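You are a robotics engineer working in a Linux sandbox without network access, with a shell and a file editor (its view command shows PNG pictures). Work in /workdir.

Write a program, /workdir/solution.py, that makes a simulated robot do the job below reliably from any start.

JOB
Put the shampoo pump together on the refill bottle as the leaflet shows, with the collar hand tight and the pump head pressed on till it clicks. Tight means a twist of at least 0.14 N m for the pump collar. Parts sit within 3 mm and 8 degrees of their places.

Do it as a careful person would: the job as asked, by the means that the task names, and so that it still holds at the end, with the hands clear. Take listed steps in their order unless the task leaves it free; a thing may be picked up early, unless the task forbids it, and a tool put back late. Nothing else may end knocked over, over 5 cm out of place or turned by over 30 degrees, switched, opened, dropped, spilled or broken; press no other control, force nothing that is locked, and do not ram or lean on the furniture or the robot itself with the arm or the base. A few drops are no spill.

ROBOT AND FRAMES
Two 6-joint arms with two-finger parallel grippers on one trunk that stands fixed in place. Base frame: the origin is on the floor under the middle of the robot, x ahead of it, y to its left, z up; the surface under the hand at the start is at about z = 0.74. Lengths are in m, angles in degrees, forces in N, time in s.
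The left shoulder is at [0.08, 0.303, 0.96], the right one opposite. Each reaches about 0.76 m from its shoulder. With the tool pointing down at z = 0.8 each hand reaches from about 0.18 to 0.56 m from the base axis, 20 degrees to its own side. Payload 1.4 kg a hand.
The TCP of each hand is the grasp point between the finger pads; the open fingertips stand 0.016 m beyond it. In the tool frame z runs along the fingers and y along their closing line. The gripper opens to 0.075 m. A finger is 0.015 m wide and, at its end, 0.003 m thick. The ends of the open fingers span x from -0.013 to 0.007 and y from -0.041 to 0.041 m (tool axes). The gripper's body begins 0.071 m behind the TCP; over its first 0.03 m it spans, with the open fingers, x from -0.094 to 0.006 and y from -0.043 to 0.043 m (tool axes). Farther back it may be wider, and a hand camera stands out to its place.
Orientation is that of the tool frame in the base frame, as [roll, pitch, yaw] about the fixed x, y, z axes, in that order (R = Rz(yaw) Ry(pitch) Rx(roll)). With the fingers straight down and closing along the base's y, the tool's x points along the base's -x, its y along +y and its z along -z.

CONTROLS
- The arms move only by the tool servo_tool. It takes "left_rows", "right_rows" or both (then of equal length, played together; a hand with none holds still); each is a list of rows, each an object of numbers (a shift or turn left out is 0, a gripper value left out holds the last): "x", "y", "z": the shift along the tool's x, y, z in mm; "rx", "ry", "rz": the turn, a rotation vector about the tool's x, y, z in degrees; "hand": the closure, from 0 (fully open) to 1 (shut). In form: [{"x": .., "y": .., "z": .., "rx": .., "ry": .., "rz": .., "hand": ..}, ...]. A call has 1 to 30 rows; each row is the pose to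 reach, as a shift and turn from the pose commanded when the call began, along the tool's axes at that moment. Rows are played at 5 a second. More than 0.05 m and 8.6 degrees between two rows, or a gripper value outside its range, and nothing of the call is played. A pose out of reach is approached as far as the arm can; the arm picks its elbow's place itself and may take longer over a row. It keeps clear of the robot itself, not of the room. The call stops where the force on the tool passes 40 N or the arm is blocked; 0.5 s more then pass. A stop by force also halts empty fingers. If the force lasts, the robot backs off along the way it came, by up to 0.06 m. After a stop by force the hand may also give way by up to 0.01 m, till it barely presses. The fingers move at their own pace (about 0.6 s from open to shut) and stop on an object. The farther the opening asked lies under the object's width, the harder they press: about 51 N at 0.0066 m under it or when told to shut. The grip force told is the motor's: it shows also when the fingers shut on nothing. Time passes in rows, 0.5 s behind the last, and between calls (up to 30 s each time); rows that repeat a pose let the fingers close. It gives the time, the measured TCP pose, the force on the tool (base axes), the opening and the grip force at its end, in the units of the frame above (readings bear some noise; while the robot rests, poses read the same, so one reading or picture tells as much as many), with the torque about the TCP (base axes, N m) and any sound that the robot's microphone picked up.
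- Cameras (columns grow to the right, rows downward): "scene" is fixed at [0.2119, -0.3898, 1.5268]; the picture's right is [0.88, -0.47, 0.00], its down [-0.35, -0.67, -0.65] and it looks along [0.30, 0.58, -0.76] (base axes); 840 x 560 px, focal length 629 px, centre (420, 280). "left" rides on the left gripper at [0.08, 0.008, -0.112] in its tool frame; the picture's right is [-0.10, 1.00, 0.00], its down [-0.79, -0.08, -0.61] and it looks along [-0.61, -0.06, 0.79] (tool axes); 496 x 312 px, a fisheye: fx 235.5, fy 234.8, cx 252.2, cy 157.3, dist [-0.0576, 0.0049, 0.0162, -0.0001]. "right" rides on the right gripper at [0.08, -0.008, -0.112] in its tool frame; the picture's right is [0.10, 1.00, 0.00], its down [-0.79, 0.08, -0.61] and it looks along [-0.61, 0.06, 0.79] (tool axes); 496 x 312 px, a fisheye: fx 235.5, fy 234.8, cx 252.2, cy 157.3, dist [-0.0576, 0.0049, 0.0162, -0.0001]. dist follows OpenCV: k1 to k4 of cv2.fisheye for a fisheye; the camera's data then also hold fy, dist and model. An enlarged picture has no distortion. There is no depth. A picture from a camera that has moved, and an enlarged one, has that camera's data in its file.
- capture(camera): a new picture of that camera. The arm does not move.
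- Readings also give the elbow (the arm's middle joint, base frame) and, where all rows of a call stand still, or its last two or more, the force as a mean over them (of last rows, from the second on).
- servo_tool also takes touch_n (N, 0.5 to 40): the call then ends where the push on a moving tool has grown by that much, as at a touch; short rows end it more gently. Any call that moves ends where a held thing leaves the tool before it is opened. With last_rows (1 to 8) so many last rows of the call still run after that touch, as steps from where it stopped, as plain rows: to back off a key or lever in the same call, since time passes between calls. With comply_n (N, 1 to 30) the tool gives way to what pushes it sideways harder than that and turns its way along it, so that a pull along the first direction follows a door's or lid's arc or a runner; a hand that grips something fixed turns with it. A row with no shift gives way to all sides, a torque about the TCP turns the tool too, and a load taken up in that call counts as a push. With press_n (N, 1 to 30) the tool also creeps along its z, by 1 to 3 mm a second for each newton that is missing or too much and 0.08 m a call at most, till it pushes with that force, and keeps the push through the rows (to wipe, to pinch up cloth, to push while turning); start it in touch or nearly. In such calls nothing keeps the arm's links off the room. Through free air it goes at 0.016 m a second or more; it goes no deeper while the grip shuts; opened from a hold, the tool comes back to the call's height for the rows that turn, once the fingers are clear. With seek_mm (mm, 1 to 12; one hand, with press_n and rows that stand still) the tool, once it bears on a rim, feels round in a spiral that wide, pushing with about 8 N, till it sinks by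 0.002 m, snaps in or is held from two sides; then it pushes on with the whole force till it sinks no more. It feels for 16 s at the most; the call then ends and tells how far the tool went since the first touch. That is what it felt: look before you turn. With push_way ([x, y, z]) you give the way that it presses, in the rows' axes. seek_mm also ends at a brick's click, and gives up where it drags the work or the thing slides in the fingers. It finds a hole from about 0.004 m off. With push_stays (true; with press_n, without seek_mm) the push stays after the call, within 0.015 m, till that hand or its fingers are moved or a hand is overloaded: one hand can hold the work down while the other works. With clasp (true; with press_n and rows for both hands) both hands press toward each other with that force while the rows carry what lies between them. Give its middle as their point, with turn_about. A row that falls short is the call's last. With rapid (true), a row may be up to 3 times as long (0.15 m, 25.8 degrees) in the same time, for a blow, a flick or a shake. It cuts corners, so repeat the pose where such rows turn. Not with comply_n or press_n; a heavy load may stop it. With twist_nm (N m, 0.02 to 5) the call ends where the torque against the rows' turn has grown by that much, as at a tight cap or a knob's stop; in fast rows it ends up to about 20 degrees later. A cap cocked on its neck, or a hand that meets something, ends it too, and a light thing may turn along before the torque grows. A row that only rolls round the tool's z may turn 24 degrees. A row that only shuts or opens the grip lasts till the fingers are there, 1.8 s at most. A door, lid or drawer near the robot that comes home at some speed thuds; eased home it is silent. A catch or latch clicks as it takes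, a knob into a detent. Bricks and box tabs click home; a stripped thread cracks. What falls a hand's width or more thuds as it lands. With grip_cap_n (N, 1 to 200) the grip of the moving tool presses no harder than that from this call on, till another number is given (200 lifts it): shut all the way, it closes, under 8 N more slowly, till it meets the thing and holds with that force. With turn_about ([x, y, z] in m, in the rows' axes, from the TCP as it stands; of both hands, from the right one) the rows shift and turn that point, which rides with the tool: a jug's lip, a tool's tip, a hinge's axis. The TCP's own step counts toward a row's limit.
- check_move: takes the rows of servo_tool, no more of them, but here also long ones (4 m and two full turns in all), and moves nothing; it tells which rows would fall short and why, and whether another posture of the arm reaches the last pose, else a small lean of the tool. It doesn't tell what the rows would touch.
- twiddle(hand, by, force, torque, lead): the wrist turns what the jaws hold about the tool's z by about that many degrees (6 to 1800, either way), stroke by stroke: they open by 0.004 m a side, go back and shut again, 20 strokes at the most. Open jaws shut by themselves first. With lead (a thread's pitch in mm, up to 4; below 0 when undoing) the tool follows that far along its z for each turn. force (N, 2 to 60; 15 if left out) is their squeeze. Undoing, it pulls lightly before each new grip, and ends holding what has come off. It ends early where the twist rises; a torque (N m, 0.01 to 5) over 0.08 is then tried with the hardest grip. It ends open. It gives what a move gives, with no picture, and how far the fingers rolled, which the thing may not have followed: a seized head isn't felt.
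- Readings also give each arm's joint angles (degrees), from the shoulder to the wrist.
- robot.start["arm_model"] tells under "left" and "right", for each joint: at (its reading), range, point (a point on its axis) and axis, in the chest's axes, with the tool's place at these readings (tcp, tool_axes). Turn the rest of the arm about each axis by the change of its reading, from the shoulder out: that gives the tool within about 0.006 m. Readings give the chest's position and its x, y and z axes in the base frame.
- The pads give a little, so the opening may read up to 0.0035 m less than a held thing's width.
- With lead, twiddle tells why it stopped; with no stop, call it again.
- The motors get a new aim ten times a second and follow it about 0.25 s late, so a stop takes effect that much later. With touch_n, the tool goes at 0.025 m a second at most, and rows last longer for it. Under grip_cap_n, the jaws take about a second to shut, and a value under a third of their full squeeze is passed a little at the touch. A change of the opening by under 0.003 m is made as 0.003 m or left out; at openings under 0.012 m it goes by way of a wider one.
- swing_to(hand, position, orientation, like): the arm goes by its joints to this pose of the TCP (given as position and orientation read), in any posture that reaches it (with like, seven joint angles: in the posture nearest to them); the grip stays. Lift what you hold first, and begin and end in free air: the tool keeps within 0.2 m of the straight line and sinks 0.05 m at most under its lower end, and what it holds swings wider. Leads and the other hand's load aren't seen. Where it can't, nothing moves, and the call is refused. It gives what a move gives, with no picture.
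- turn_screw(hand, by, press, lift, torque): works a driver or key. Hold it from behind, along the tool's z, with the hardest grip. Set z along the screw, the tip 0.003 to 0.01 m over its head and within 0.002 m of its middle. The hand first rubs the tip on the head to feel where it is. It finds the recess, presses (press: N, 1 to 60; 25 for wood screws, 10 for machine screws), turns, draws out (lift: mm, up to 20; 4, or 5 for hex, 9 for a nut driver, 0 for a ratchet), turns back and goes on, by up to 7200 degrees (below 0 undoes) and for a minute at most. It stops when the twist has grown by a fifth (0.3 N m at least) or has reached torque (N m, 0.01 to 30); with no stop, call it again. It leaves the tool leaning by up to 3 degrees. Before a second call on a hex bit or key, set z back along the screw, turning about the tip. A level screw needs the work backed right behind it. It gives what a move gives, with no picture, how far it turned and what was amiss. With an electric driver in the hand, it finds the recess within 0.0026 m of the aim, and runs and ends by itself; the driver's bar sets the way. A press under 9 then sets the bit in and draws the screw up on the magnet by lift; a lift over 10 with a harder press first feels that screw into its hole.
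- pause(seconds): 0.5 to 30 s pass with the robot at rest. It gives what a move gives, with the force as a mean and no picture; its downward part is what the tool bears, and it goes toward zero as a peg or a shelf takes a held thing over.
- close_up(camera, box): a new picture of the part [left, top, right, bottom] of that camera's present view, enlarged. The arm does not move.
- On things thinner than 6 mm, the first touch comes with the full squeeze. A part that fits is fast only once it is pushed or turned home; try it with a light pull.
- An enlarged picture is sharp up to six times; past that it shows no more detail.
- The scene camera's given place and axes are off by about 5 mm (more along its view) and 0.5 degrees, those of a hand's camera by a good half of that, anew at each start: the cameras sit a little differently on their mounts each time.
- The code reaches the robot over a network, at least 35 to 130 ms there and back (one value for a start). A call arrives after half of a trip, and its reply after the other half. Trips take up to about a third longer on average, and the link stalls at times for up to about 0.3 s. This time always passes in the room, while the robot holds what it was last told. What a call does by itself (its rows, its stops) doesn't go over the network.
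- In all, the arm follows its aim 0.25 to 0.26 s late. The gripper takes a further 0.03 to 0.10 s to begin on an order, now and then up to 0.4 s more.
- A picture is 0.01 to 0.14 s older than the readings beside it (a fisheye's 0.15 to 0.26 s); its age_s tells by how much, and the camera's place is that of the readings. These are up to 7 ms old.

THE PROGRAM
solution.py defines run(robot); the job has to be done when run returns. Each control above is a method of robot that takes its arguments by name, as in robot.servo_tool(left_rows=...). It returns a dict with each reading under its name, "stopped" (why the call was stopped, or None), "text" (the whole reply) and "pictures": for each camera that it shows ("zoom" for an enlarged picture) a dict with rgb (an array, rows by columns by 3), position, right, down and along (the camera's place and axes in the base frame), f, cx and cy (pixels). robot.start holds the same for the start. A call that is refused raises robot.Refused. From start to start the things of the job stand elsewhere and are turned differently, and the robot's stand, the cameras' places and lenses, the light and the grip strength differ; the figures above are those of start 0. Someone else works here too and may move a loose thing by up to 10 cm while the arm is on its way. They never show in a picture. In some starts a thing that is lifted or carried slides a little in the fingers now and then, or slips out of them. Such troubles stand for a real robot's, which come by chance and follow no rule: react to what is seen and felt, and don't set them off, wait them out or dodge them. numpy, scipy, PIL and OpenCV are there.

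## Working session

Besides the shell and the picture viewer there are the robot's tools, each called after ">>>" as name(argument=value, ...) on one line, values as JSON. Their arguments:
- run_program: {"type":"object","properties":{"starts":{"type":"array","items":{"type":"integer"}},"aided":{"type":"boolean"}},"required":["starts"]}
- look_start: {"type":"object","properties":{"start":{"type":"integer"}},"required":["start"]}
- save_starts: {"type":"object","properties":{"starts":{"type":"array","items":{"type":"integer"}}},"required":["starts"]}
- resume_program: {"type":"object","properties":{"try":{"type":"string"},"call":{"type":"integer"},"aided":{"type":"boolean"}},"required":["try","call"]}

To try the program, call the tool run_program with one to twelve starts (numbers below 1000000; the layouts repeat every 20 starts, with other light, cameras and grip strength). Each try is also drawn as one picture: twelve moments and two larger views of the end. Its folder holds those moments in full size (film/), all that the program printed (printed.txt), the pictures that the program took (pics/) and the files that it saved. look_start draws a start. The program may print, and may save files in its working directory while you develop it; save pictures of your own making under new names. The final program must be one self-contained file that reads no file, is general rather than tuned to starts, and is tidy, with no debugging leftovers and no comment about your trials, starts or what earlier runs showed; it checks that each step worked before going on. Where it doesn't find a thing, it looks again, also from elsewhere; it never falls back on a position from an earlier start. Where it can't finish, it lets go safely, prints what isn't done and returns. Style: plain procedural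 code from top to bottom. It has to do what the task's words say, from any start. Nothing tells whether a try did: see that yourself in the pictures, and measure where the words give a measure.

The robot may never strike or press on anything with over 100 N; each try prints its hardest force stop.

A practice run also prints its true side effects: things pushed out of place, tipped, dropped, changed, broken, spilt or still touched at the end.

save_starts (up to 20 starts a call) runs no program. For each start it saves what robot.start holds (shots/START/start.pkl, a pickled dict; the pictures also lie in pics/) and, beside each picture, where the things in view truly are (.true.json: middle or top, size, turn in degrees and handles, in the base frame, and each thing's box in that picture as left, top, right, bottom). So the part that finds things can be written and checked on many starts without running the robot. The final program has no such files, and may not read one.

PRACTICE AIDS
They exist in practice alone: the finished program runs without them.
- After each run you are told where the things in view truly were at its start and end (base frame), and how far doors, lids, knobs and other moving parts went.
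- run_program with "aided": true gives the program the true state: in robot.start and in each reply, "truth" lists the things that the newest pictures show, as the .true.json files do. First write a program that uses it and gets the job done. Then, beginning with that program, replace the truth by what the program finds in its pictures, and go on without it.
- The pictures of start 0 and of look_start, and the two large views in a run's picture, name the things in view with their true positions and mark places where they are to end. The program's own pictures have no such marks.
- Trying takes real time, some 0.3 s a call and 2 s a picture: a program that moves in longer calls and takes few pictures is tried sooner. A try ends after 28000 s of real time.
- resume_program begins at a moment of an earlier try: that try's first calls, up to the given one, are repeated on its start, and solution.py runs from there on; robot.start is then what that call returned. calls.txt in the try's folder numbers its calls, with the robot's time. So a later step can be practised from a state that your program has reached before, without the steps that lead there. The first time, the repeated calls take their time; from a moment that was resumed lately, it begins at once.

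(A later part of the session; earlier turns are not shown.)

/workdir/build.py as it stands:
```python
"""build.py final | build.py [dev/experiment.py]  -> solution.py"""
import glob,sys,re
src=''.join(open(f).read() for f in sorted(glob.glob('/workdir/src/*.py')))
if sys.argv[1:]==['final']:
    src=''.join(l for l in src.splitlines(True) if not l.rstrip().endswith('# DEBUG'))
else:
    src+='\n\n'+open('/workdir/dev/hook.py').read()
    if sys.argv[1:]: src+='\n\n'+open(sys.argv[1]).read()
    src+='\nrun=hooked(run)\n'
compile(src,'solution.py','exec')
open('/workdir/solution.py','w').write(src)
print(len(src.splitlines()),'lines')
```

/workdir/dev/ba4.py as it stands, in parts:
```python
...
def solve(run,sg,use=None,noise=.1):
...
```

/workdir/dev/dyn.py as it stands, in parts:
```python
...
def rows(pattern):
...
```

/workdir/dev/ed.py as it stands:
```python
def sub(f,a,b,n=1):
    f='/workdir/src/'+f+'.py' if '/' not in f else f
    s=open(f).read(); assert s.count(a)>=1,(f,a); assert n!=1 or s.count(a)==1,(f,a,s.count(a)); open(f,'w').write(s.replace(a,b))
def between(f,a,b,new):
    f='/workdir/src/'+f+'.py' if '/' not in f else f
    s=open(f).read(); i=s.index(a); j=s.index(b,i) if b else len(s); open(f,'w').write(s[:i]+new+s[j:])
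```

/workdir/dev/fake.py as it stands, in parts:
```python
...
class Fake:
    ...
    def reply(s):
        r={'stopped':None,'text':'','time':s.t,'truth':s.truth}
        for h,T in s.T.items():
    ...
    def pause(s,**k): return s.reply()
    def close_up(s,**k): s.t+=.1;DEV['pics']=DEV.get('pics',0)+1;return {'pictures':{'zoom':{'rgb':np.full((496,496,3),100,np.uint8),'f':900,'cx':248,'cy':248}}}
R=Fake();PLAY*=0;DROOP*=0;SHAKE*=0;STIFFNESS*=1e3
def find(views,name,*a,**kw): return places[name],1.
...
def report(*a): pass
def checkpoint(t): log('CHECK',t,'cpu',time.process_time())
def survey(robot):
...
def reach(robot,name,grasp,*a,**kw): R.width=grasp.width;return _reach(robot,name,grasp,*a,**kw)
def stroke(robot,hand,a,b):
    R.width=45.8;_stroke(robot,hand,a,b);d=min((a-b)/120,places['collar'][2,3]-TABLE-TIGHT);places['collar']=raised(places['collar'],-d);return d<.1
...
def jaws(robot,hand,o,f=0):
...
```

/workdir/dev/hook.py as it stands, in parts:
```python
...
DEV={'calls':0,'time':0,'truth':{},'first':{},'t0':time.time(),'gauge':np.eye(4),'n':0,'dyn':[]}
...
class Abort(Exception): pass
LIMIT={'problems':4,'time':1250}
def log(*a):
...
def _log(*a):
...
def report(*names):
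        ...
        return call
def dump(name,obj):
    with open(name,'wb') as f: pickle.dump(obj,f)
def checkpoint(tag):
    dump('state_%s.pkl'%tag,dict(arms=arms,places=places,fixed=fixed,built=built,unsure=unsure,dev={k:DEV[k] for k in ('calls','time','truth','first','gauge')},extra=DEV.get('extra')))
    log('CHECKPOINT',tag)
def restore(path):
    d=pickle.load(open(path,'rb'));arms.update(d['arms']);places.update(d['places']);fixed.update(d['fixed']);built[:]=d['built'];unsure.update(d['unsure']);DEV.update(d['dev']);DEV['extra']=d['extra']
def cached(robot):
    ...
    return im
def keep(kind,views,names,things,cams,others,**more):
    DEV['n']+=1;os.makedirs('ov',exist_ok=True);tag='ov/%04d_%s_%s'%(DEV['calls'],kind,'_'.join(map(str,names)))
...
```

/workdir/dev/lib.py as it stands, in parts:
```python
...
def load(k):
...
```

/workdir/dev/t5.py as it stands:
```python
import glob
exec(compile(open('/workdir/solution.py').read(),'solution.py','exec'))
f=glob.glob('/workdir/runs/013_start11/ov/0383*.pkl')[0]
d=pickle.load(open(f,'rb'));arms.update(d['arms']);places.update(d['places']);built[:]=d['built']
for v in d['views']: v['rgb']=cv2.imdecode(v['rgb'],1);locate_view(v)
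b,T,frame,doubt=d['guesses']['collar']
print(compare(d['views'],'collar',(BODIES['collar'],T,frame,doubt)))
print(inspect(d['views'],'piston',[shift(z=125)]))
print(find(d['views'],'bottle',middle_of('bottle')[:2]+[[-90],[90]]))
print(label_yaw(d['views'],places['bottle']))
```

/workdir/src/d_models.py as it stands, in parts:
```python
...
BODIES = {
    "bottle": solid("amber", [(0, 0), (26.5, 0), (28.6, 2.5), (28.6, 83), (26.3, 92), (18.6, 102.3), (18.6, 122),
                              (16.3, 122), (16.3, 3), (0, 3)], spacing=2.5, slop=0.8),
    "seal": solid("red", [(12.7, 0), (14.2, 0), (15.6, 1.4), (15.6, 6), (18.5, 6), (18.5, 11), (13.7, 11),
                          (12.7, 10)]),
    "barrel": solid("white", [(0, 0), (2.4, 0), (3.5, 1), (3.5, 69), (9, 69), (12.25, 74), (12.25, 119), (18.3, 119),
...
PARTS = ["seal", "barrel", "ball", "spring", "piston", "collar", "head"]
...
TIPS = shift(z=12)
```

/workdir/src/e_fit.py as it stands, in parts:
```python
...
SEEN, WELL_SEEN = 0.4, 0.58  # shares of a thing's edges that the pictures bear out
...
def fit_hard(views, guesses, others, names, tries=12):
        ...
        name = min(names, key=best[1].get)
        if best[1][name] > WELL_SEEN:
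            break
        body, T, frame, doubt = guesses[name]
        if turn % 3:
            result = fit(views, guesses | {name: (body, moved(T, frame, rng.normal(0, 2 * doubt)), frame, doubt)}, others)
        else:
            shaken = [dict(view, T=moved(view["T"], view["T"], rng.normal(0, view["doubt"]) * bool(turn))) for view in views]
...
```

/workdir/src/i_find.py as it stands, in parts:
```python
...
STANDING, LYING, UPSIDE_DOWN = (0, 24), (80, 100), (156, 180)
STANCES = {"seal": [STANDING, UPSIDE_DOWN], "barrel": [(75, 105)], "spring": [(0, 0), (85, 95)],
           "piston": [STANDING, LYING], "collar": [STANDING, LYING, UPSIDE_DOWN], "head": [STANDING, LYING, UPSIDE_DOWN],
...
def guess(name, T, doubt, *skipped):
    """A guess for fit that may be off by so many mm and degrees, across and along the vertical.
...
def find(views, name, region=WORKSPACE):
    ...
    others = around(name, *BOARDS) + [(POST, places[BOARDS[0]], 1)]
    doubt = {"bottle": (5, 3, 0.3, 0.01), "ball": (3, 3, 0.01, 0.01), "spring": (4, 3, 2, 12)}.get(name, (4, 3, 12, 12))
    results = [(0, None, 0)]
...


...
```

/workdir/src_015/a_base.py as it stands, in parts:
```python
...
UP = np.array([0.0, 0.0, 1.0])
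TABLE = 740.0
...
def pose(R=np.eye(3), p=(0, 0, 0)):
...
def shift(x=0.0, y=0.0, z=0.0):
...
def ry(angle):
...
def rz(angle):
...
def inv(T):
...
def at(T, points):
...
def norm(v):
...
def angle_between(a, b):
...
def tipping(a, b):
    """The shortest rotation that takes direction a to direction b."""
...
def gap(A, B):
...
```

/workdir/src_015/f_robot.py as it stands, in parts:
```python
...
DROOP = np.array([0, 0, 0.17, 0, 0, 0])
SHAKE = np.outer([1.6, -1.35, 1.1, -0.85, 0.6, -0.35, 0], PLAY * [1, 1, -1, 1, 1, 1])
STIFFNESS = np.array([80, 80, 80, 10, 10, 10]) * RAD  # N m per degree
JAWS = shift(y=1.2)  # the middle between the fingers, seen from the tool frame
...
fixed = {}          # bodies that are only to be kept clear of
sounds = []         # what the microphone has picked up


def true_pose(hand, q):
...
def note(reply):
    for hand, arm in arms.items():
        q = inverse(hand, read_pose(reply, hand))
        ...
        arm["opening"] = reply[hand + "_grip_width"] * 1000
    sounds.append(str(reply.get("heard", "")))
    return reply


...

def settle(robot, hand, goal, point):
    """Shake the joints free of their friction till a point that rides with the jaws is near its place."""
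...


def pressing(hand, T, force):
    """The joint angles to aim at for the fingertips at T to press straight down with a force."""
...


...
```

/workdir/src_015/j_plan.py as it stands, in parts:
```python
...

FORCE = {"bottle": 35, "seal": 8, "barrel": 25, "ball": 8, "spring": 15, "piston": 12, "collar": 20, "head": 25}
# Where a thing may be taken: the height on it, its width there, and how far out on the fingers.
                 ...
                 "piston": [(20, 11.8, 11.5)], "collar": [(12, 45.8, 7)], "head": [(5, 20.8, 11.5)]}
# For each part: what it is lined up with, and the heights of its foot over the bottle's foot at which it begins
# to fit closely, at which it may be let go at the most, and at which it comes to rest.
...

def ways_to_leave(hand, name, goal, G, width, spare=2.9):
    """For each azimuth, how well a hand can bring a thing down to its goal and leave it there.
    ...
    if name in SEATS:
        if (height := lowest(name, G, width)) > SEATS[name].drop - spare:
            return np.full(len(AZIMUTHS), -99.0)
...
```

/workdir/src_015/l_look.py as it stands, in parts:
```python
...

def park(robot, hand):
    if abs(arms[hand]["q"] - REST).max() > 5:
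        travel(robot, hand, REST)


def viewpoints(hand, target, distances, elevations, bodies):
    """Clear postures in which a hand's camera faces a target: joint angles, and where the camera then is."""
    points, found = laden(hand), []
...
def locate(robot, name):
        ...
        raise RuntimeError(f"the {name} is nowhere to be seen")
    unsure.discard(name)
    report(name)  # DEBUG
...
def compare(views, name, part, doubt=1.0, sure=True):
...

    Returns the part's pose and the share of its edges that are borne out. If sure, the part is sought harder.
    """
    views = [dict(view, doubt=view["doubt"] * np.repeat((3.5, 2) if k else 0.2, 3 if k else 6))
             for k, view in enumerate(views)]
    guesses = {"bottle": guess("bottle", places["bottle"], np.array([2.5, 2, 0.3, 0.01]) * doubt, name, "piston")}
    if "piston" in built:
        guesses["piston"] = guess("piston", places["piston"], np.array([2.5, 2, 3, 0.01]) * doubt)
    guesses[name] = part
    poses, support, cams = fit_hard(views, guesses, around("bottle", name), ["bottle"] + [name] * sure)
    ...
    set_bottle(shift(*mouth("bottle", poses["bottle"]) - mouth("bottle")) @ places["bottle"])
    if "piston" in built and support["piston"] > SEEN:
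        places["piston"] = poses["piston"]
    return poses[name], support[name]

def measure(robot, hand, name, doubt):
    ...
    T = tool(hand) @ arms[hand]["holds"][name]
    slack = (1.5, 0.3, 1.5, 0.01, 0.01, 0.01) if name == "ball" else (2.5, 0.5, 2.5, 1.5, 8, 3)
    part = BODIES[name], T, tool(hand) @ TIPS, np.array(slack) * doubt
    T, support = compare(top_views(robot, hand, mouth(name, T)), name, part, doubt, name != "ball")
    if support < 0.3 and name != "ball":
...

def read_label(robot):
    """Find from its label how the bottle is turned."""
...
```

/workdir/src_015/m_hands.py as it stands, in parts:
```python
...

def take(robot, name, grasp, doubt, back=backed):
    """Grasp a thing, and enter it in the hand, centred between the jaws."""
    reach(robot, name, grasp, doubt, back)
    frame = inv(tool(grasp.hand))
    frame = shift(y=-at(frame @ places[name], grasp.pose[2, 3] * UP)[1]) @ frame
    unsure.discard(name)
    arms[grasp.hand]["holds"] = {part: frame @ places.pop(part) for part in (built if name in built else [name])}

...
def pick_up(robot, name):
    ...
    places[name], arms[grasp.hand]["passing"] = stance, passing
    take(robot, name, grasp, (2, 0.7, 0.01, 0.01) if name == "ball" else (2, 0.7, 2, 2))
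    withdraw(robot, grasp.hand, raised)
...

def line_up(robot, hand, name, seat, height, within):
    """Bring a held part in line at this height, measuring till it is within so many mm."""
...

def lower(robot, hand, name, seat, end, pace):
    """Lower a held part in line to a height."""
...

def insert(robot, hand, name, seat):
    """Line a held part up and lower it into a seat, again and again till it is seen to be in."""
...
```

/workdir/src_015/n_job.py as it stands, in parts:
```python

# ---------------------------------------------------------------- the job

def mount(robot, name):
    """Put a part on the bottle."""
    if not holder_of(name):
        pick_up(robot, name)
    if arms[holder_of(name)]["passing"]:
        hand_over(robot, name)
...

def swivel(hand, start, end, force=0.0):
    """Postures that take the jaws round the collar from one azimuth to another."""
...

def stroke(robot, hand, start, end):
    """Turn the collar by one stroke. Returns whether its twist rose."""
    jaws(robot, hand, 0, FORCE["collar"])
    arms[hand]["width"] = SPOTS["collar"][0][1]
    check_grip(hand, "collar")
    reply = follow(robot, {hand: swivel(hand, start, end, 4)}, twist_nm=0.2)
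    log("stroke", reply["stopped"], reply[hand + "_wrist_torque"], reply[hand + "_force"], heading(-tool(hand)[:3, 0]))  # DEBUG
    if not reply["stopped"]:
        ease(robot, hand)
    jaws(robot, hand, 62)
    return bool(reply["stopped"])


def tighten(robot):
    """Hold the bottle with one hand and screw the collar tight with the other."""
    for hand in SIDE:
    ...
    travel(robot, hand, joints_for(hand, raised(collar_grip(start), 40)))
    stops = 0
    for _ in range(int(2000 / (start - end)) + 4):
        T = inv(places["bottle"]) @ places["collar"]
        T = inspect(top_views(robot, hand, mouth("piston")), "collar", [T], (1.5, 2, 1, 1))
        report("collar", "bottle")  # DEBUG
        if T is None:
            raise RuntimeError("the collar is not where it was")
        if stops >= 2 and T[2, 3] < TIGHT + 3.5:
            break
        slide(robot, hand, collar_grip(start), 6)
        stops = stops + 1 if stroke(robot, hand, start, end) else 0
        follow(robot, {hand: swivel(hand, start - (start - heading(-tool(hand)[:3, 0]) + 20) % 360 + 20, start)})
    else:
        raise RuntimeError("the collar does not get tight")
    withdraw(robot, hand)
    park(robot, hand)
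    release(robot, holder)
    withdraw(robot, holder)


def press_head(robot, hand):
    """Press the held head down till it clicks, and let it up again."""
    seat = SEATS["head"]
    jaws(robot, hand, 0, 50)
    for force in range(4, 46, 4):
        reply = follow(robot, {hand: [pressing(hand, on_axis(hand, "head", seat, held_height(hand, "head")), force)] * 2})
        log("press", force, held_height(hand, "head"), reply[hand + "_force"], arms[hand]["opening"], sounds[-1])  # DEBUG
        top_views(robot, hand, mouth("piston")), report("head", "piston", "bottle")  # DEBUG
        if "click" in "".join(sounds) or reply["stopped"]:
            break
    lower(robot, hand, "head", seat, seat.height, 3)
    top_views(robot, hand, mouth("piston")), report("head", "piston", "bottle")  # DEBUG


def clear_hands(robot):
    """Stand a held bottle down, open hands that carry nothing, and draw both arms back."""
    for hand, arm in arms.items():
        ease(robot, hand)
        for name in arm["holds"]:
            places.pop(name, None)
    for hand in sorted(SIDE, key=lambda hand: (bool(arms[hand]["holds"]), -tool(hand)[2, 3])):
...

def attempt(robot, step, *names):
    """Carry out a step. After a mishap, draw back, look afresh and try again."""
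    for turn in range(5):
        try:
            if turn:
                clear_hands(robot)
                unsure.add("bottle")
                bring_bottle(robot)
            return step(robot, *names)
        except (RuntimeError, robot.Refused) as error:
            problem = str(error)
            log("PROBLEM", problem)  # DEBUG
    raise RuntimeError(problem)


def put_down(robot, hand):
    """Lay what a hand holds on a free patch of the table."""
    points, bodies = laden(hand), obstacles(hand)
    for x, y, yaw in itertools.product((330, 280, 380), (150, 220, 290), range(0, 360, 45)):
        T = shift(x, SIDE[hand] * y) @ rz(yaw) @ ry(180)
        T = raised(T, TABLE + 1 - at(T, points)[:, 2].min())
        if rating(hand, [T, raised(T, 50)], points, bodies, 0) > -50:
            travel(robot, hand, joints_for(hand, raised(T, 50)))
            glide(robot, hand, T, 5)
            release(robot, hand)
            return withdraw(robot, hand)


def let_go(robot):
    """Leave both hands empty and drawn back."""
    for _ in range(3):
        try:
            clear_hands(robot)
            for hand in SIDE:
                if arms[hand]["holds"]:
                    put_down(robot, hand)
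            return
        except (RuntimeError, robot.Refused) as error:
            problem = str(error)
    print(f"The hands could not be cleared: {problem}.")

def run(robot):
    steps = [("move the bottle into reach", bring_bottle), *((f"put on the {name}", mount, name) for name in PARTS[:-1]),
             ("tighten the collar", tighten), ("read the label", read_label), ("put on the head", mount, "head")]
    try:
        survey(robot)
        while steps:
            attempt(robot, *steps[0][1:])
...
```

```bash
cd /workdir; PYTHONPATH=dev python3 - <<'E'
from ed import *
# --- spring
sub('i_find','"spring": [(0, 0), (85, 95)]','"spring": [(0, 0), (90, 90)]')
sub('i_find','"spring": (4, 3, 2, 12)}','"spring": (4, 3, 0.01, 12)}')
sub('e_fit','''        if best[1][name] > WELL_SEEN:
            break
        body, T, frame, doubt = guesses[name]
''','''        body, T, frame, doubt = guesses[name]
        if best[1][name] > (SEEN if body["wiry"] else WELL_SEEN):
            break
''')
# --- fine motion
sub('f_robot','''SHAKE = np.outer([1.6, -1.35, 1.1, -0.85, 0.6, -0.35, 0], PLAY * [1, 1, -1, 1, 1, 1])
''','''FINESSE = np.array([0.1, 0, 0.6, 1, 1, 1])  # how well each joint serves for the smallest sideways moves
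''')
between('f_robot','def settle(','def pressing(','''def turn_joints(robot, hand, step, rows):
    """Turn the joints by a small step, in so many rows."""
    if follow(robot, {hand: arms[hand]["q"] + np.outer(paced(int(rows) + 2), step)})["stopped"]:
        raise RuntimeError(f"the {hand} hand was stopped short")


def levers(hand, point):
    """How far a point that rides with the jaws moves for a degree of each joint."""
    return np.array([at(true_pose(hand, arms[hand]["q"] + step), point) for step in np.eye(6)]) - at(tool(hand), point)


def dip(hand, depth):
    """The step of the shoulder alone that lowers the jaws by so much. The other joints stick, so its way is sure."""
    return np.eye(6)[1] * -depth / levers(hand, np.zeros(3))[1, 2]


def creep(robot, hand, point, way):
    """Shift the line along which a dip takes a point that rides with the jaws, with the two joints that do it best."""
    arm, start, J = arms[hand], at(tool(hand), point), levers(hand, point)
    flatten = np.c_[np.eye(2), -J[1, :2] / J[1, 2]].T
    J, step = J @ flatten, np.zeros(6)
    pair = max(map(list, itertools.combinations(range(6), 2)),
               key=lambda pair: abs(np.linalg.det(J[pair])) * FINESSE[pair].prod())
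    for _ in range(4):
        step[pair] = np.linalg.solve(J[pair].T, way - (at(tool(hand), point) - start) @ flatten)
        sense = np.sign(step) * (abs(step) * norm(J) > 0.25)
        log("    creep", pair, way - (at(tool(hand), point) - start) @ flatten, (arm["command"] + DROOP - arm["q"])[pair])  # DEBUG
        if not sense.any():
            return
        slack = np.maximum(0.7 * PLAY - sense * (arm["command"] + DROOP - arm["q"]), 0)
        command(robot, {hand: [arm["command"] + sense * (abs(step) + slack)] * 2})


''')
sub('f_robot','''sounds = []         # what the microphone has picked up
''','''sounds = []         # what the microphone has picked up
clock = {"now": 0}  # the robot's time in s
''')
sub('f_robot','''    sounds.append(str(reply.get("heard", "")))
''','''    sounds.append(str(reply.get("heard", "")))
    clock["now"] = reply["time"]
''')
# --- seats
between('j_plan','# For each part: what it is lined up with','TIGHT = ','''# For each part: what it is lined up with; the heights of its foot over the bottle's foot at which it begins to fit
# closely, at which it may be let go at the most, and at which it comes to rest; and how far off it still goes in.
Seat = collections.namedtuple("Seat", "base entry drop height play")
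SEATS = {"seal": Seat("bottle", 122, 120.5, 116, 2.1), "barrel": Seat("seal", 58, 52, 8, 4),
         "ball": Seat("barrel", 139, 144, 80.5, 4), "spring": Seat("barrel", 139, 134, 95, 1),
         "piston": Seat("barrel", 139, 130, 125, 2), "collar": Seat("barrel", 131, 122, 117, 1.7),
         "head": Seat("piston", 175, 172, 171, 1.9)}
OVER_PISTON = Seat("piston", 143, 140, 137, 1.7)  # the collar finds the piston, which may lean, before the barrel
SNAPPED = Seat("barrel", 139, 166.5, 164, 1)  # the head when it is pressed home
''')
sub('j_plan','''        if (height := lowest(name, G, width)) > SEATS[name].drop - spare:''','''        if (height := lowest(name, G, width)) > max(SEATS[name].drop - spare, SEATS[name].height):''')
sub('j_plan','"spring": 15,','"spring": 25,')
sub('j_plan','spare=2.9','spare=2.4')
# --- looking
between('l_look','    guesses = {"bottle": guess("bottle", places["bottle"], np.array([2.5','    guesses[name] = part','''    loose = ["piston"] * ("piston" in built and (name == "head" or name not in places))
    if "piston" in built and not loose:
        places["piston"] = places["bottle"] @ shift(z=SEATS["piston"].height)
    guesses = {"bottle": guess("bottle", places["bottle"], np.array([2.5, 2, 0.3, 0.01]) * doubt, name, *loose)}
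    if loose:
        guesses["piston"] = guess("piston", places["piston"], np.array([2.5, 2, 3, 0.01]) * doubt)
''')
sub('l_look','''    if "piston" in built and support["piston"] > SEEN:
        places["piston"] = poses["piston"]
''','''    if loose and support["piston"] > SEEN:
        places["piston"] = raised(poses["piston"], places["piston"][2, 3] - poses["piston"][2, 3])
''')
sub('l_look','''    Returns the part's pose and the share of its edges that are borne out. If sure, the part is sought harder.
''','''    Returns the part's pose and the share of its edges that are borne out. If sure, the part is sought harder. The
    piston is fitted by itself where a part may make it lean.
''')
sub('l_look','''    slack = (1.5, 0.3, 1.5, 0.01, 0.01, 0.01) if name == "ball" else (2.5, 0.5, 2.5, 1.5, 8, 3)
    part = BODIES[name], T, tool(hand) @ TIPS, np.array(slack) * doubt
''','''    slack = {"ball": (1.5, 0.3, 1.5, 0.01, 0.01, 0.01), "spring": (2.5, 0.3, 2.5, 0.01, 1.8, 0.01)}
    part = BODIES[name], T, tool(hand) @ TIPS, np.array(slack.get(name, (2.5, 0.5, 2.5, 1.5, 8, 3))) * doubt
''')
sub('l_look','''def read_label(robot):''','''def check_on(robot, hand, name, starts, good):
    """Seek a part that has been let go, from where the hands are, and from close by unless it is seen to be good."""
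    top = at(places["bottle"], 180 * UP)
    T = inspect(top_views(robot, hand, top), name, starts)
    if T is None or not good(T):
        T = inspect(look_at(robot, hand, "bottle", top - 40 * UP, 60), name, starts, (2, 6, 6, 6))
    report(name, "bottle")  # DEBUG
    return T


def read_label(robot):''')
# --- hands
between('m_hands','def take(robot','    unsure.discard(name)','''def take(robot, name, grasp, doubt, back=backed):
    """Grasp a thing, and enter it in the hand, centred and square between the jaws."""
    reach(robot, name, grasp, doubt, back)
    frame = inv(tool(grasp.hand))
    point, axis = at(frame @ places[name], grasp.pose[2, 3] * UP), (frame @ places[name])[:3, 2]
    frame = pose(tipping(axis, axis * [1, 0, 1]), point * [1, 0, 1]) @ shift(*-point) @ frame
''')
sub('m_hands','''    take(robot, name, grasp, (2, 0.7, 0.01, 0.01) if name == "ball" else (2, 0.7, 2, 2))''',
'''    take(robot, name, grasp, {"ball": (2, 0.7, 0.01, 0.01), "spring": (2, 0.7, 0.01, 4)}.get(name, (2, 0.7, 2, 2)))''')
between('m_hands','def line_up(','def lower(','''def line_up(robot, hand, name, seat, height, within, depth=0.0, aside=(0, 0)):
    """Hold a part where a dip by depth brings it in line with a seat at this height, measured to within so many mm."""
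    arm = arms[hand]
    for turn in range(9):
        check_grip(hand, name)
        measure(robot, hand, name, 0.6 if turn else 1)
        goal, point = shift(*aside) @ on_axis(hand, name, seat, height), at(arm["holds"][name], leading_point(seat))
        q, over = joints_for(hand, goal, -1), held_height(hand, name) - height
        landing = true_pose(hand, arm["q"] + dip(hand, over))
        miss, tilt = (at(goal, point) - at(landing, point))[:2], norm(gap(landing, goal)[3:])
        log("  miss", miss, "over", over, "tilt", tilt)  # DEBUG
        if q is None:
            break
        if norm(miss) > 4 or abs(over - depth) > 3.5 or tilt > 2.3 + 0.3 * turn:
            turn_joints(robot, hand, q - dip(hand, depth) - arm["q"], max(norm(miss), abs(over - depth), 2 * tilt) / 5)
        elif norm(miss) > within + 0.1 * turn:
            creep(robot, hand, point, miss)
        else:
            return
    raise RuntimeError(f"the {name} could not be lined up")


''')
between('m_hands','def insert(','','''def seating(robot, hand, name, seat):
    """Measure a held part that has been lowered. Returns its height, and how far it is off the middle of its seat."""
    check_grip(hand, name)
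    T = measure(robot, hand, name, 0.8)
    log("  lowered to", T, "off", (at(places["bottle"] @ T, leading_point(seat)) - mouth(seat.base))[:2], DEV["reply"][hand + "_force"]), report(name, "bottle")  # DEBUG
    return T[2, 3], norm((at(places["bottle"] @ T, leading_point(seat)) - mouth(seat.base))[:2])


def insert(robot, hand, name, seat):
    """Line a held part up and lower it into a seat, aiming a little differently each time, till it is seen to be in.

    Where it cannot go deep enough to show that, it is enough that it is right over the middle.
    """
    lead = leading_point(seat)[2]
    if lead > 15:
        line_up(robot, hand, name, seat, seat.entry + lead + 12, 3.5)
        lower(robot, hand, name, seat, seat.entry + 7, 5)
    for aside in 0.9 * np.array([(0, 0), (0, 0), (1, 0), (-1, 0), (0, 1), (0, -1), (0, 0)]):
        line_up(robot, hand, name, seat, seat.entry - 2, 0.15 + 0.3 * seat.play, 8, aside)
        end = max(lowest(name, inv(arms[hand]["holds"][name]), arms[hand]["width"]), seat.height) - 1.5
        if end > seat.entry + 8:
            raise RuntimeError(f"the {name} is held too deep")
        turn_joints(robot, hand, dip(hand, held_height(hand, name) - max(end, seat.entry - 7)), 5)
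        height, off = seating(robot, hand, name, seat)
        if max(seat.drop, end + 2) < height < seat.entry - 3.5:
            lower(robot, hand, name, seat, end, 2.5)
            height, off = seating(robot, hand, name, seat)
        if height < seat.drop and off < 3.5 or end > seat.entry - 6 and height < end + 5 and off < seat.play - 0.7:
            return
        if height < seat.entry - 3.5:
            slide(robot, hand, raised(tool(hand), seat.entry + 6 - height), 5)
        else:
            turn_joints(robot, hand, dip(hand, height - seat.entry - 6), 2)
    raise RuntimeError(f"the {name} does not go in")


def seated(robot, hand, name):
    """Whether a part that has been let go sits in its place. The ball and the spring sink out of sight."""
    def good(T):
        return T[2, 3] < SEATS[name].height + 4.5 and norm(T[:2, 3]) < 4 and angle_between(T[:3, 2], UP) < 8

    home, left_at = shift(z=SEATS[name].height), inv(places["bottle"]) @ places[name]
    if name in ("ball", "spring"):
        T = inspect(top_views(robot, hand, mouth(name)), name, [left_at]) if name == "spring" else None
        if "thud" not in "".join(sounds) and (T is None or mouth(name)[2] < mouth("barrel")[2] + 8):
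            T = home
        report(name, "bottle")  # DEBUG
    else:
        T = check_on(robot, hand, name, [home, left_at], good)
    if T is None:
        lose(name)
    elif good(T) and name != "collar":
        places[name] = places["bottle"] @ home
    return T is not None and good(T)
''')
between('n_job','def mount(','def swivel(','''def offer(robot, name):
    """Bring a part over the bottle, with the other hand's camera watching. Returns the hand that holds it."""
    if not holder_of(name):
        pick_up(robot, name)
    if arms[holder_of(name)]["passing"]:
        hand_over(robot, name)
    hand = holder_of(name)
    bring(robot, hand, name)
    watch(robot, hand, name)
    sounds.clear()
    return hand


def mount(robot, name):
    """Put a part on the bottle."""
    hand = offer(robot, name)
    try:
        for seat in [OVER_PISTON] * (name == "collar") + [SEATS[name]]:
            insert(robot, hand, name, seat)
    except RuntimeError:
        if gripping(hand):
            raise
    release(robot, hand)
    note(robot.pause(seconds=0.5))
    withdraw(robot, hand)
    if not seated(robot, hand, name):
        raise RuntimeError(f"the {name} is not in its place")
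    built.append(name)


''')
between('n_job','def stroke(','def tighten(','''def stroke(robot, hand, start, end):
    """Turn the collar by one stroke and go back. Returns whether it stopped the jaws or made them slip."""
    jaws(robot, hand, 0, FORCE["collar"])
    arms[hand]["width"] = SPOTS["collar"][0][1]
    check_grip(hand, "collar")
    reply = follow(robot, {hand: swivel(hand, start, end, 4)}, twist_nm=TWIST)
    log("stroke", str(reply["stopped"])[:50], reply[hand + "_wrist_torque"], reply[hand + "_force"], heading(-tool(hand)[:3, 0])), report("collar")  # DEBUG
    if not reply["stopped"]:
        ease(robot, hand)
    jaws(robot, hand, 62)
    follow(robot, {hand: swivel(hand, start - (start - heading(-tool(hand)[:3, 0]) + 20) % 360 + 20, start)})
    return bool(reply["stopped"]) or reply[hand + "_wrist_torque"][2] < -0.8 * TWIST


''')
between('n_job','    stops = 0\n','def clear_hands','''    stops = 0
    for count in range(int(2000 / (start - end)) + 4):
        if stops or count % 3 == 0:
            T = inv(places["bottle"]) @ places["collar"]
            T = inspect(top_views(robot, hand, mouth("piston")), "collar", [T], (1.5, 2, 1, 1))
            report("collar", "bottle")  # DEBUG
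            if T is None:
                raise RuntimeError("the collar is not where it was")
            if stops >= 2 and T[2, 3] < TIGHT + min(stops, 4):
                break
            slide(robot, hand, collar_grip(start), 6)
        stops = stops + 1 if stroke(robot, hand, start, end) else 0
    else:
        raise RuntimeError("the collar does not get tight")
    places["collar"] = places["bottle"] @ shift(z=TIGHT)
    withdraw(robot, hand)
    park(robot, hand)
    release(robot, holder)
    withdraw(robot, holder)


def press_head(robot):
    """Set the head on the piston and press it down, harder and harder, till it snaps on. The hand keeps hold of it."""
    hand = offer(robot, "head")
    insert(robot, hand, "head", SEATS["head"])
    jaws(robot, hand, 0, 50)
    for force in range(6, 43, 3):
        T = on_axis(hand, "head", SNAPPED, max(172 - force / 4, 167.5))
        reply = follow(robot, {hand: [pressing(hand, T, force)] * 2})
        log("press", force, held_height(hand, "head"), reply[hand + "_force"], arms[hand]["opening"], sounds[-1])  # DEBUG
        top_views(robot, hand, mouth("piston")), report("head", "piston", "bottle")  # DEBUG
        if (snapped := "snap" in "".join(sounds)) or reply["stopped"]:
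            break
    T = on_axis(hand, "head", SNAPPED, SNAPPED.height)
    follow(robot, {hand: [pressing(hand, T, force * share) for share in (0.6, 0.3, 0.1, 0)]})
    if not snapped and measure(robot, hand, "head", 1)[2, 3] > SNAPPED.drop:
        raise RuntimeError("the head does not snap on")


def straighten(robot):
    """Leave the head upright, facing the right way. Its nozzle may tip it forward, so it is let go a hair back."""
    def good(T):
        return T[2, 3] < SNAPPED.drop and norm(at(T, 12 * UP)[:2]) < 2.3 and abs(heading(T[:3, 0])) < 4.5

    home = shift(z=SNAPPED.height)
    try:
        if not (hand := holder_of("head")):
            value, grasp, _ = choose_grasp("head", places["bottle"] @ shift(z=SEATS["head"].height), 0.5)
            if value < -50:
                raise RuntimeError("the head cannot be taken")
            take(robot, "head", grasp, (2, 0.7, 2, 2))
            watch(robot, hand := grasp.hand, "head")
        line_up(robot, hand, "head", SNAPPED, SNAPPED.height, 0.5, 0, -0.8 * places["bottle"][:2, 0])
        report("head", "piston", "bottle")  # DEBUG
    finally:
        if holder_of("head"):
            release(robot, hand)
    withdraw(robot, hand)
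    T = check_on(robot, hand, "head", [home], good)
    report("piston")  # DEBUG
    if T is None or not good(T):
        raise RuntimeError("the head does not stand straight")


''')
between('n_job','def attempt(','def put_down','''def attempt(robot, step, *names):
    """Carry out a step. After a mishap, draw back, look afresh and try again, in the end with a new grasp."""
    for turn in range(6):
        try:
            if turn:
                clear_hands(robot, turn >= 3)
                unsure.add("bottle")
                bring_bottle(robot)
            return step(robot, *names)
        except (RuntimeError, robot.Refused) as error:
            problem = str(error)
            log("PROBLEM", problem)  # DEBUG
        if clock["now"] > PATIENCE:
            break
    raise RuntimeError(problem)


''')
between('n_job','def put_down','def run(','''def let_go(robot):
    """Leave both hands empty and drawn back."""
    for _ in range(3):
        try:
            return clear_hands(robot, True)
        except (RuntimeError, robot.Refused) as error:
            problem = str(error)
    print(f"The hands could not be cleared: {problem}.")


''')
between('n_job','def clear_hands','    for hand, arm in arms.items():','''def put_down(robot, hand):
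    """Lay what a hand holds on a free patch of the table."""
    points, bodies = laden(hand), obstacles(hand)
    for x, y, yaw in itertools.product((350, 400, 300), (150, 220, 290), range(0, 360, 45)):
        T = shift(x, SIDE[hand] * y) @ rz(yaw) @ ry(180)
        T = raised(T, TABLE + 1 - at(T, points)[:, 2].min())
        if rating(hand, [T, raised(T, 50)], points, bodies, 0) > -50:
            travel(robot, hand, joints_for(hand, raised(T, 50)))
            glide(robot, hand, T, 5)
            unsure.update(arms[hand]["holds"])
            release(robot, hand)
            withdraw(robot, hand)
            return park(robot, hand)


def clear_hands(robot, empty):
    """Stand a held bottle down, open hands that carry nothing, and draw both arms back. If empty, lay loads down."""
''')
sub('n_job','''            park(robot, hand)


def attempt''','''            park(robot, hand)
    for hand in SIDE:
        if empty and arms[hand]["holds"]:
            put_down(robot, hand)


def attempt''')
sub('n_job','''    steps = [("move the bottle into reach", bring_bottle), *((f"put on the {name}", mount, name) for name in PARTS[:-1]),
             ("tighten the collar", tighten), ("read the label", read_label), ("put on the head", mount, "head")]
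''','''    steps = [("move the bottle into reach", bring_bottle),
             *((f"put on the {name}", mount, name) for name in PARTS[:-1]),
             ("tighten the collar", tighten), ("read the label", read_label), ("press on the head", press_head),
             ("set the head straight", straighten)]
''')
sub('n_job','''# ---------------------------------------------------------------- the job

''','''# ---------------------------------------------------------------- the job

TWIST = 0.33  # N m that end a stroke: the 0.14 that the collar needs, and what the joints' friction may feign
PATIENCE = 2800  # s after which no step is begun anew


''')
# --- hook
H='/workdir/dev/hook.py'
sub(H,'''def dump(name,obj):
    with open(name,'wb') as f: pickle.dump(obj,f)''','''def dump(name,obj):
    if isinstance(obj,dict) and 'arms' in obj: obj=dict(obj,arms={h:dict(a,passing=a.get('passing') and (a['passing'][0],tuple(a['passing'][1]))) for h,a in obj['arms'].items()})
    try:
        with open(name,'wb') as f: pickle.dump(obj,f)
    except Exception as e: _log('dump failed',name,repr(e)[:80])''')
sub(H,"d=pickle.load(open(path,'rb'));arms.update(d['arms']);","d=pickle.load(open(path,'rb'));arms.update({h:dict(a,passing=a.get('passing') and (a['passing'][0],Grasp(*a['passing'][1]))) for h,a in d['arms'].items()});")
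sub(H,"LIMIT={'problems':4,'time':1250}","LIMIT={'problems':5,'time':1350}")
sub(H,"def keep(kind,views,names,things,cams,others,**more):","def keep(*a,**k):\n    try: _keep(*a,**k)\n    except Exception: _log('keep failed',traceback.format_exc()[-300:])\ndef _keep(kind,views,names,things,cams,others,**more):")
sub('/workdir/dev/fake.py','SHAKE*=0;','')
sub('/workdir/dev/fake.py',"def checkpoint(t): log","_checkpoint=checkpoint\ndef checkpoint(t): _checkpoint(t);log")
sub('/workdir/dev/fake.py',"r={'stopped':None,","r={'heard':'snap','stopped':None,")
E
python3 build.py; export OMP_NUM_THREADS=1; (python3 dev/fake.py 3; python3 dev/fake.py 0) & (python3 dev/fake.py 11; python3 dev/fake.py 8); wait; grep -v compare /tmp/fake_start3/log.txt | cut -c1-170 | tail -90
```

```text
2406 lines
The pump is assembled.
11 sim 619.2999999999994 calls 410 pics 119 cpu 37.761206998
The pump is assembled.
3 sim 641.9999999999999 calls 411 pics 119 cpu 48.167631723
The pump is assembled.
8 sim 562.5000000000014 calls 374 pics 114 cpu 36.812011402
The pump is assembled.
0 sim 589.8999999999993 calls 396 pics 116 cpu 38.107570621
151 268s   lowered to <[ -0.9   0.7 131.8] z[ 0.01 -0.01  1.  ] y-90> off [-0.66 -0.9 ] [0, 0, 0]
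154 270s   lowered to <[ -0.    0.  123.5] z[ 0. -0.  1.] y-90> off [-0.04 -0.05] [0, 0, 0]
159 273s inspect piston 1.00 <[  0.   0. 125.] z[0. 0. 1.] y0>
159 273s inspect piston 1.00 <[ -0.    0.  123.5] z[ 0. -0.  1.] y-90>
159 273s CHECKPOINT put_on_the_piston
159 273s CHECK put_on_the_piston cpu 29.20
161 281s grasp collar 18.00 [right, <[-0.9  3.2 28.2] z[ 0.09 -0.33 -0.94] y105>, 45.80, 61.80]
164 285s refit collar 1.00 [0. 0. 0. 0. 0. 0.]
166 287s refit collar 1.00 [0. 0. 0. 0. 0. 0.]
167 289s at grasp [ 0.06  0.04  0.05  0.01 -0.01  0.  ]
168 291s gripped 45.80 0
171 300s watch True 10 [ 23.13 -16.81 152.63 -11.3   59.34 -11.28] 0.87
173 300s   miss [0.01 0.04] over 1.99 tilt 0.28
176 303s   miss [0.62 0.74] over 8.98 tilt 1.23
176 303s     creep [3, 4] [0.62 0.74] [0. 0.]
177 304s     creep [3, 4] [-0.06  0.07] [-0. -0.]
179 304s   miss [-0.06  0.07] over 9.11 tilt 1.02
182 307s   lowered to <[ -1.2   1.  135.9] z[ 0.02 -0.02  1.  ] y-15> off [-0.32 -0.52] [0, 0, 0]
184 307s   miss [1.72 1.99] over 6.94 tilt 2.65
187 309s   miss [0.04 0.04] over 8.05 tilt 0.02
190 311s   lowered to <[ -0.8   0.8 123.9] z[ 0.01 -0.01  1.  ] y-15> off [-0.73 -0.79] [0, 0, 0]
193 313s   lowered to <[ -0.    0.  115.5] z[ 0. -0.  1.] y-15> off [-0.04 -0.04] [0, 0, 0]
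198 317s inspect collar 1.00 <[  0.   0. 117.] z[0. 0. 1.] y0>
198 317s inspect collar 1.00 <[ -0.    0.  115.5] z[ 0. -0.  1.] y-15>
198 317s CHECKPOINT put_on_the_collar
198 317s CHECK put_on_the_collar cpu 32.68
200 325s hold 13.00 [left, <[-4.5  8.1 84.9] z[ 0.47 -0.83 -0.29] y-61>, 57.20, 75.00] 350.00 300.00
204 334s refit bottle 1.00 [0. 0. 0. 0. 0. 0.]
206 336s refit bottle 1.00 [0. 0. 0. 0. 0. 0.]
207 339s at grasp [ 0.02 -0.04  0.03 -0.01 -0.01 -0.  ]
208 340s gripped 57.20 0
213 345s inspect collar 1.00 <[  0.   0. 117.] z[0. 0. 1.] y0>
216 352s stroke None [0, 0, 0] [0, 0, 0] -60.00
221 360s stroke None [0, 0, 0] [0, 0, 0] -60.00
226 368s stroke None [0, 0, 0] [0, 0, 0] -60.00
231 372s inspect collar 1.00 <[  0.    0.  115.8] z[0. 0. 1.] y0>
234 378s stroke None [0, 0, 0] [0, 0, 0] -60.00
239 386s stroke None [0, 0, 0] [0, 0, 0] -60.00
244 394s stroke None [0, 0, 0] [0, 0, 0] -60.00
249 398s inspect collar 1.00 <[  0.    0.  114.5] z[0. 0. 1.] y0>
252 404s stroke None [0, 0, 0] [0, 0, 0] -60.00
257 412s stroke None [0, 0, 0] [0, 0, 0] -60.00
262 420s stroke None [0, 0, 0] [0, 0, 0] -60.00
267 424s inspect collar 1.00 <[  0.    0.  113.3] z[0. 0. 1.] y0>
270 429s stroke None [0, 0, 0] [0, 0, 0] -60.00
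275 438s stroke None [0, 0, 0] [0, 0, 0] -60.00
280 446s stroke None [0, 0, 0] [0, 0, 0] -60.00
285 450s inspect collar 1.00 <[  0.   0. 112.] z[0. 0. 1.] y0>
288 455s stroke None [0, 0, 0] [0, 0, 0] -60.00
293 463s stroke None [0, 0, 0] [0, 0, 0] -60.00
298 472s stroke None [0, 0, 0] [0, 0, 0] -60.00
303 475s inspect collar 1.00 <[  0.    0.  110.8] z[0. 0. 1.] y0>
306 481s stroke None [0, 0, 0] [0, 0, 0] -60.00
311 489s stroke None [0, 0, 0] [0, 0, 0] -60.00
316 498s stroke None [0, 0, 0] [0, 0, 0] -60.00
321 501s inspect collar 1.00 <[  0.    0.  109.5] z[0. 0. 1.] y0>
324 507s stroke None [0, 0, 0] [0, 0, 0] -60.00
329 515s stroke None [0, 0, 0] [0, 0, 0] -60.00
334 523s stroke None [0, 0, 0] [0, 0, 0] -60.00
339 527s inspect collar 1.00 <[  0.    0.  108.3] z[0. 0. 1.] y0>
342 533s stroke None [0, 0, 0] [0, 0, 0] -60.00
347 541s stroke None [0, 0, 0] [0, 0, 0] -60.00
352 545s inspect collar 1.00 <[  0.   0. 108.] z[0. 0. 1.] y0>
355 551s stroke None [0, 0, 0] [0, 0, 0] -60.00
360 554s inspect collar 1.00 <[  0.   0. 108.] z[0. 0. 1.] y0>
364 565s CHECKPOINT tighten_the_collar
364 565s CHECK tighten_the_collar cpu 38.30
372 587s label -77.00 1 90.66
372 587s CHECKPOINT read_the_label
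372 587s CHECK read_the_label cpu 40.69
373 593s grasp head 16.01 [left, <[-5.1  2.9 25.7] z[ 0.43 -0.25 -0.87] y150>, 28, 44.00]
376 597s refit head 1.00 [0. 0. 0. 0. 0. 0.]
378 599s refit head 1.00 [0. 0. 0. 0. 0. 0.]
379 601s at grasp [ 0.07 -0.04  0.06 -0.01 -0.01  0.  ]
380 603s gripped 28.00 0
383 614s watch True 21 [ 78.32   2.61 119.1   34.7  152.35  67.55] -0.95
385 614s   miss [ 1.18 -0.91] over 15.99 tilt 2.18
388 616s   miss [ 0.03 -0.03] over 8.03 tilt 0.01
391 619s   lowered to <[ -0.3  -0.3 169.4] z[0.01 0.01 1.  ] y-0> off [-0.35  0.27] [0, 0, 0]
393 622s press 6 168.44 [0, 0, 0] 28.00 snap
396 623s CHECKPOINT press_on_the_head
396 623s CHECK press_on_the_head cpu 47.91
398 623s   miss [-0.15  0.76] over -0.02 tilt 0.01
398 623s     creep [3, 4] [-0.15  0.76] [-0.  0.]
399 625s     creep [3, 4] [-0.  0.] [-0.  0.]
401 625s   miss [0. 0.] over -0.22 tilt 0.19
405 628s inspect head 1.00 <[  0.   0. 164.] z[0. 0. 1.] y0>
405 628s CHECKPOINT set_the_head_straight
405 628s CHECK set_the_head_straight cpu 47.96
411 642s real 47.73 cpu 48.16
```

```bash
cd /workdir; ls; wc -l src/*.py solution.py; cd /tmp/t_start0 2>/dev/null && timeout 500 python3 /workdir/dev/t5.py 2>&1 | tail -20
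```

```text
build.py
data
data_bak013
dev
pics
runs
shots
solution.py
src
src_013
src_015
src_old1
start0
survey.py
   174 src/a_base.py
   132 src/c_shape.py
    66 src/d_models.py
   192 src/e_fit.py
   228 src/f_robot.py
   121 src/h_calib.py
   253 src/i_find.py
   351 src/j_plan.py
    57 src/k_survey.py
   231 src/l_look.py
   267 src/m_hands.py
   216 src/n_job.py
  2406 solution.py
  4694 total
(array([[ -0.98,  -0.2 ,   0.  , 380.93],
       [  0.2 ,  -0.98,  -0.01,  -0.65],
       [  0.01,  -0.01,   1.  , 891.18],
       [  0.  ,   0.  ,   0.  ,   1.  ]]), 0.788152747827468)
None
(array([[ -0.38,  -0.93,   0.  , 383.12],
       [  0.93,  -0.38,  -0.  ,  -3.41],
       [  0.  ,   0.  ,   1.  , 738.1 ],
       [  0.  ,   0.  ,   0.  ,   1.  ]]), 0.26958247096756977)
(90.0, 0.0)
```

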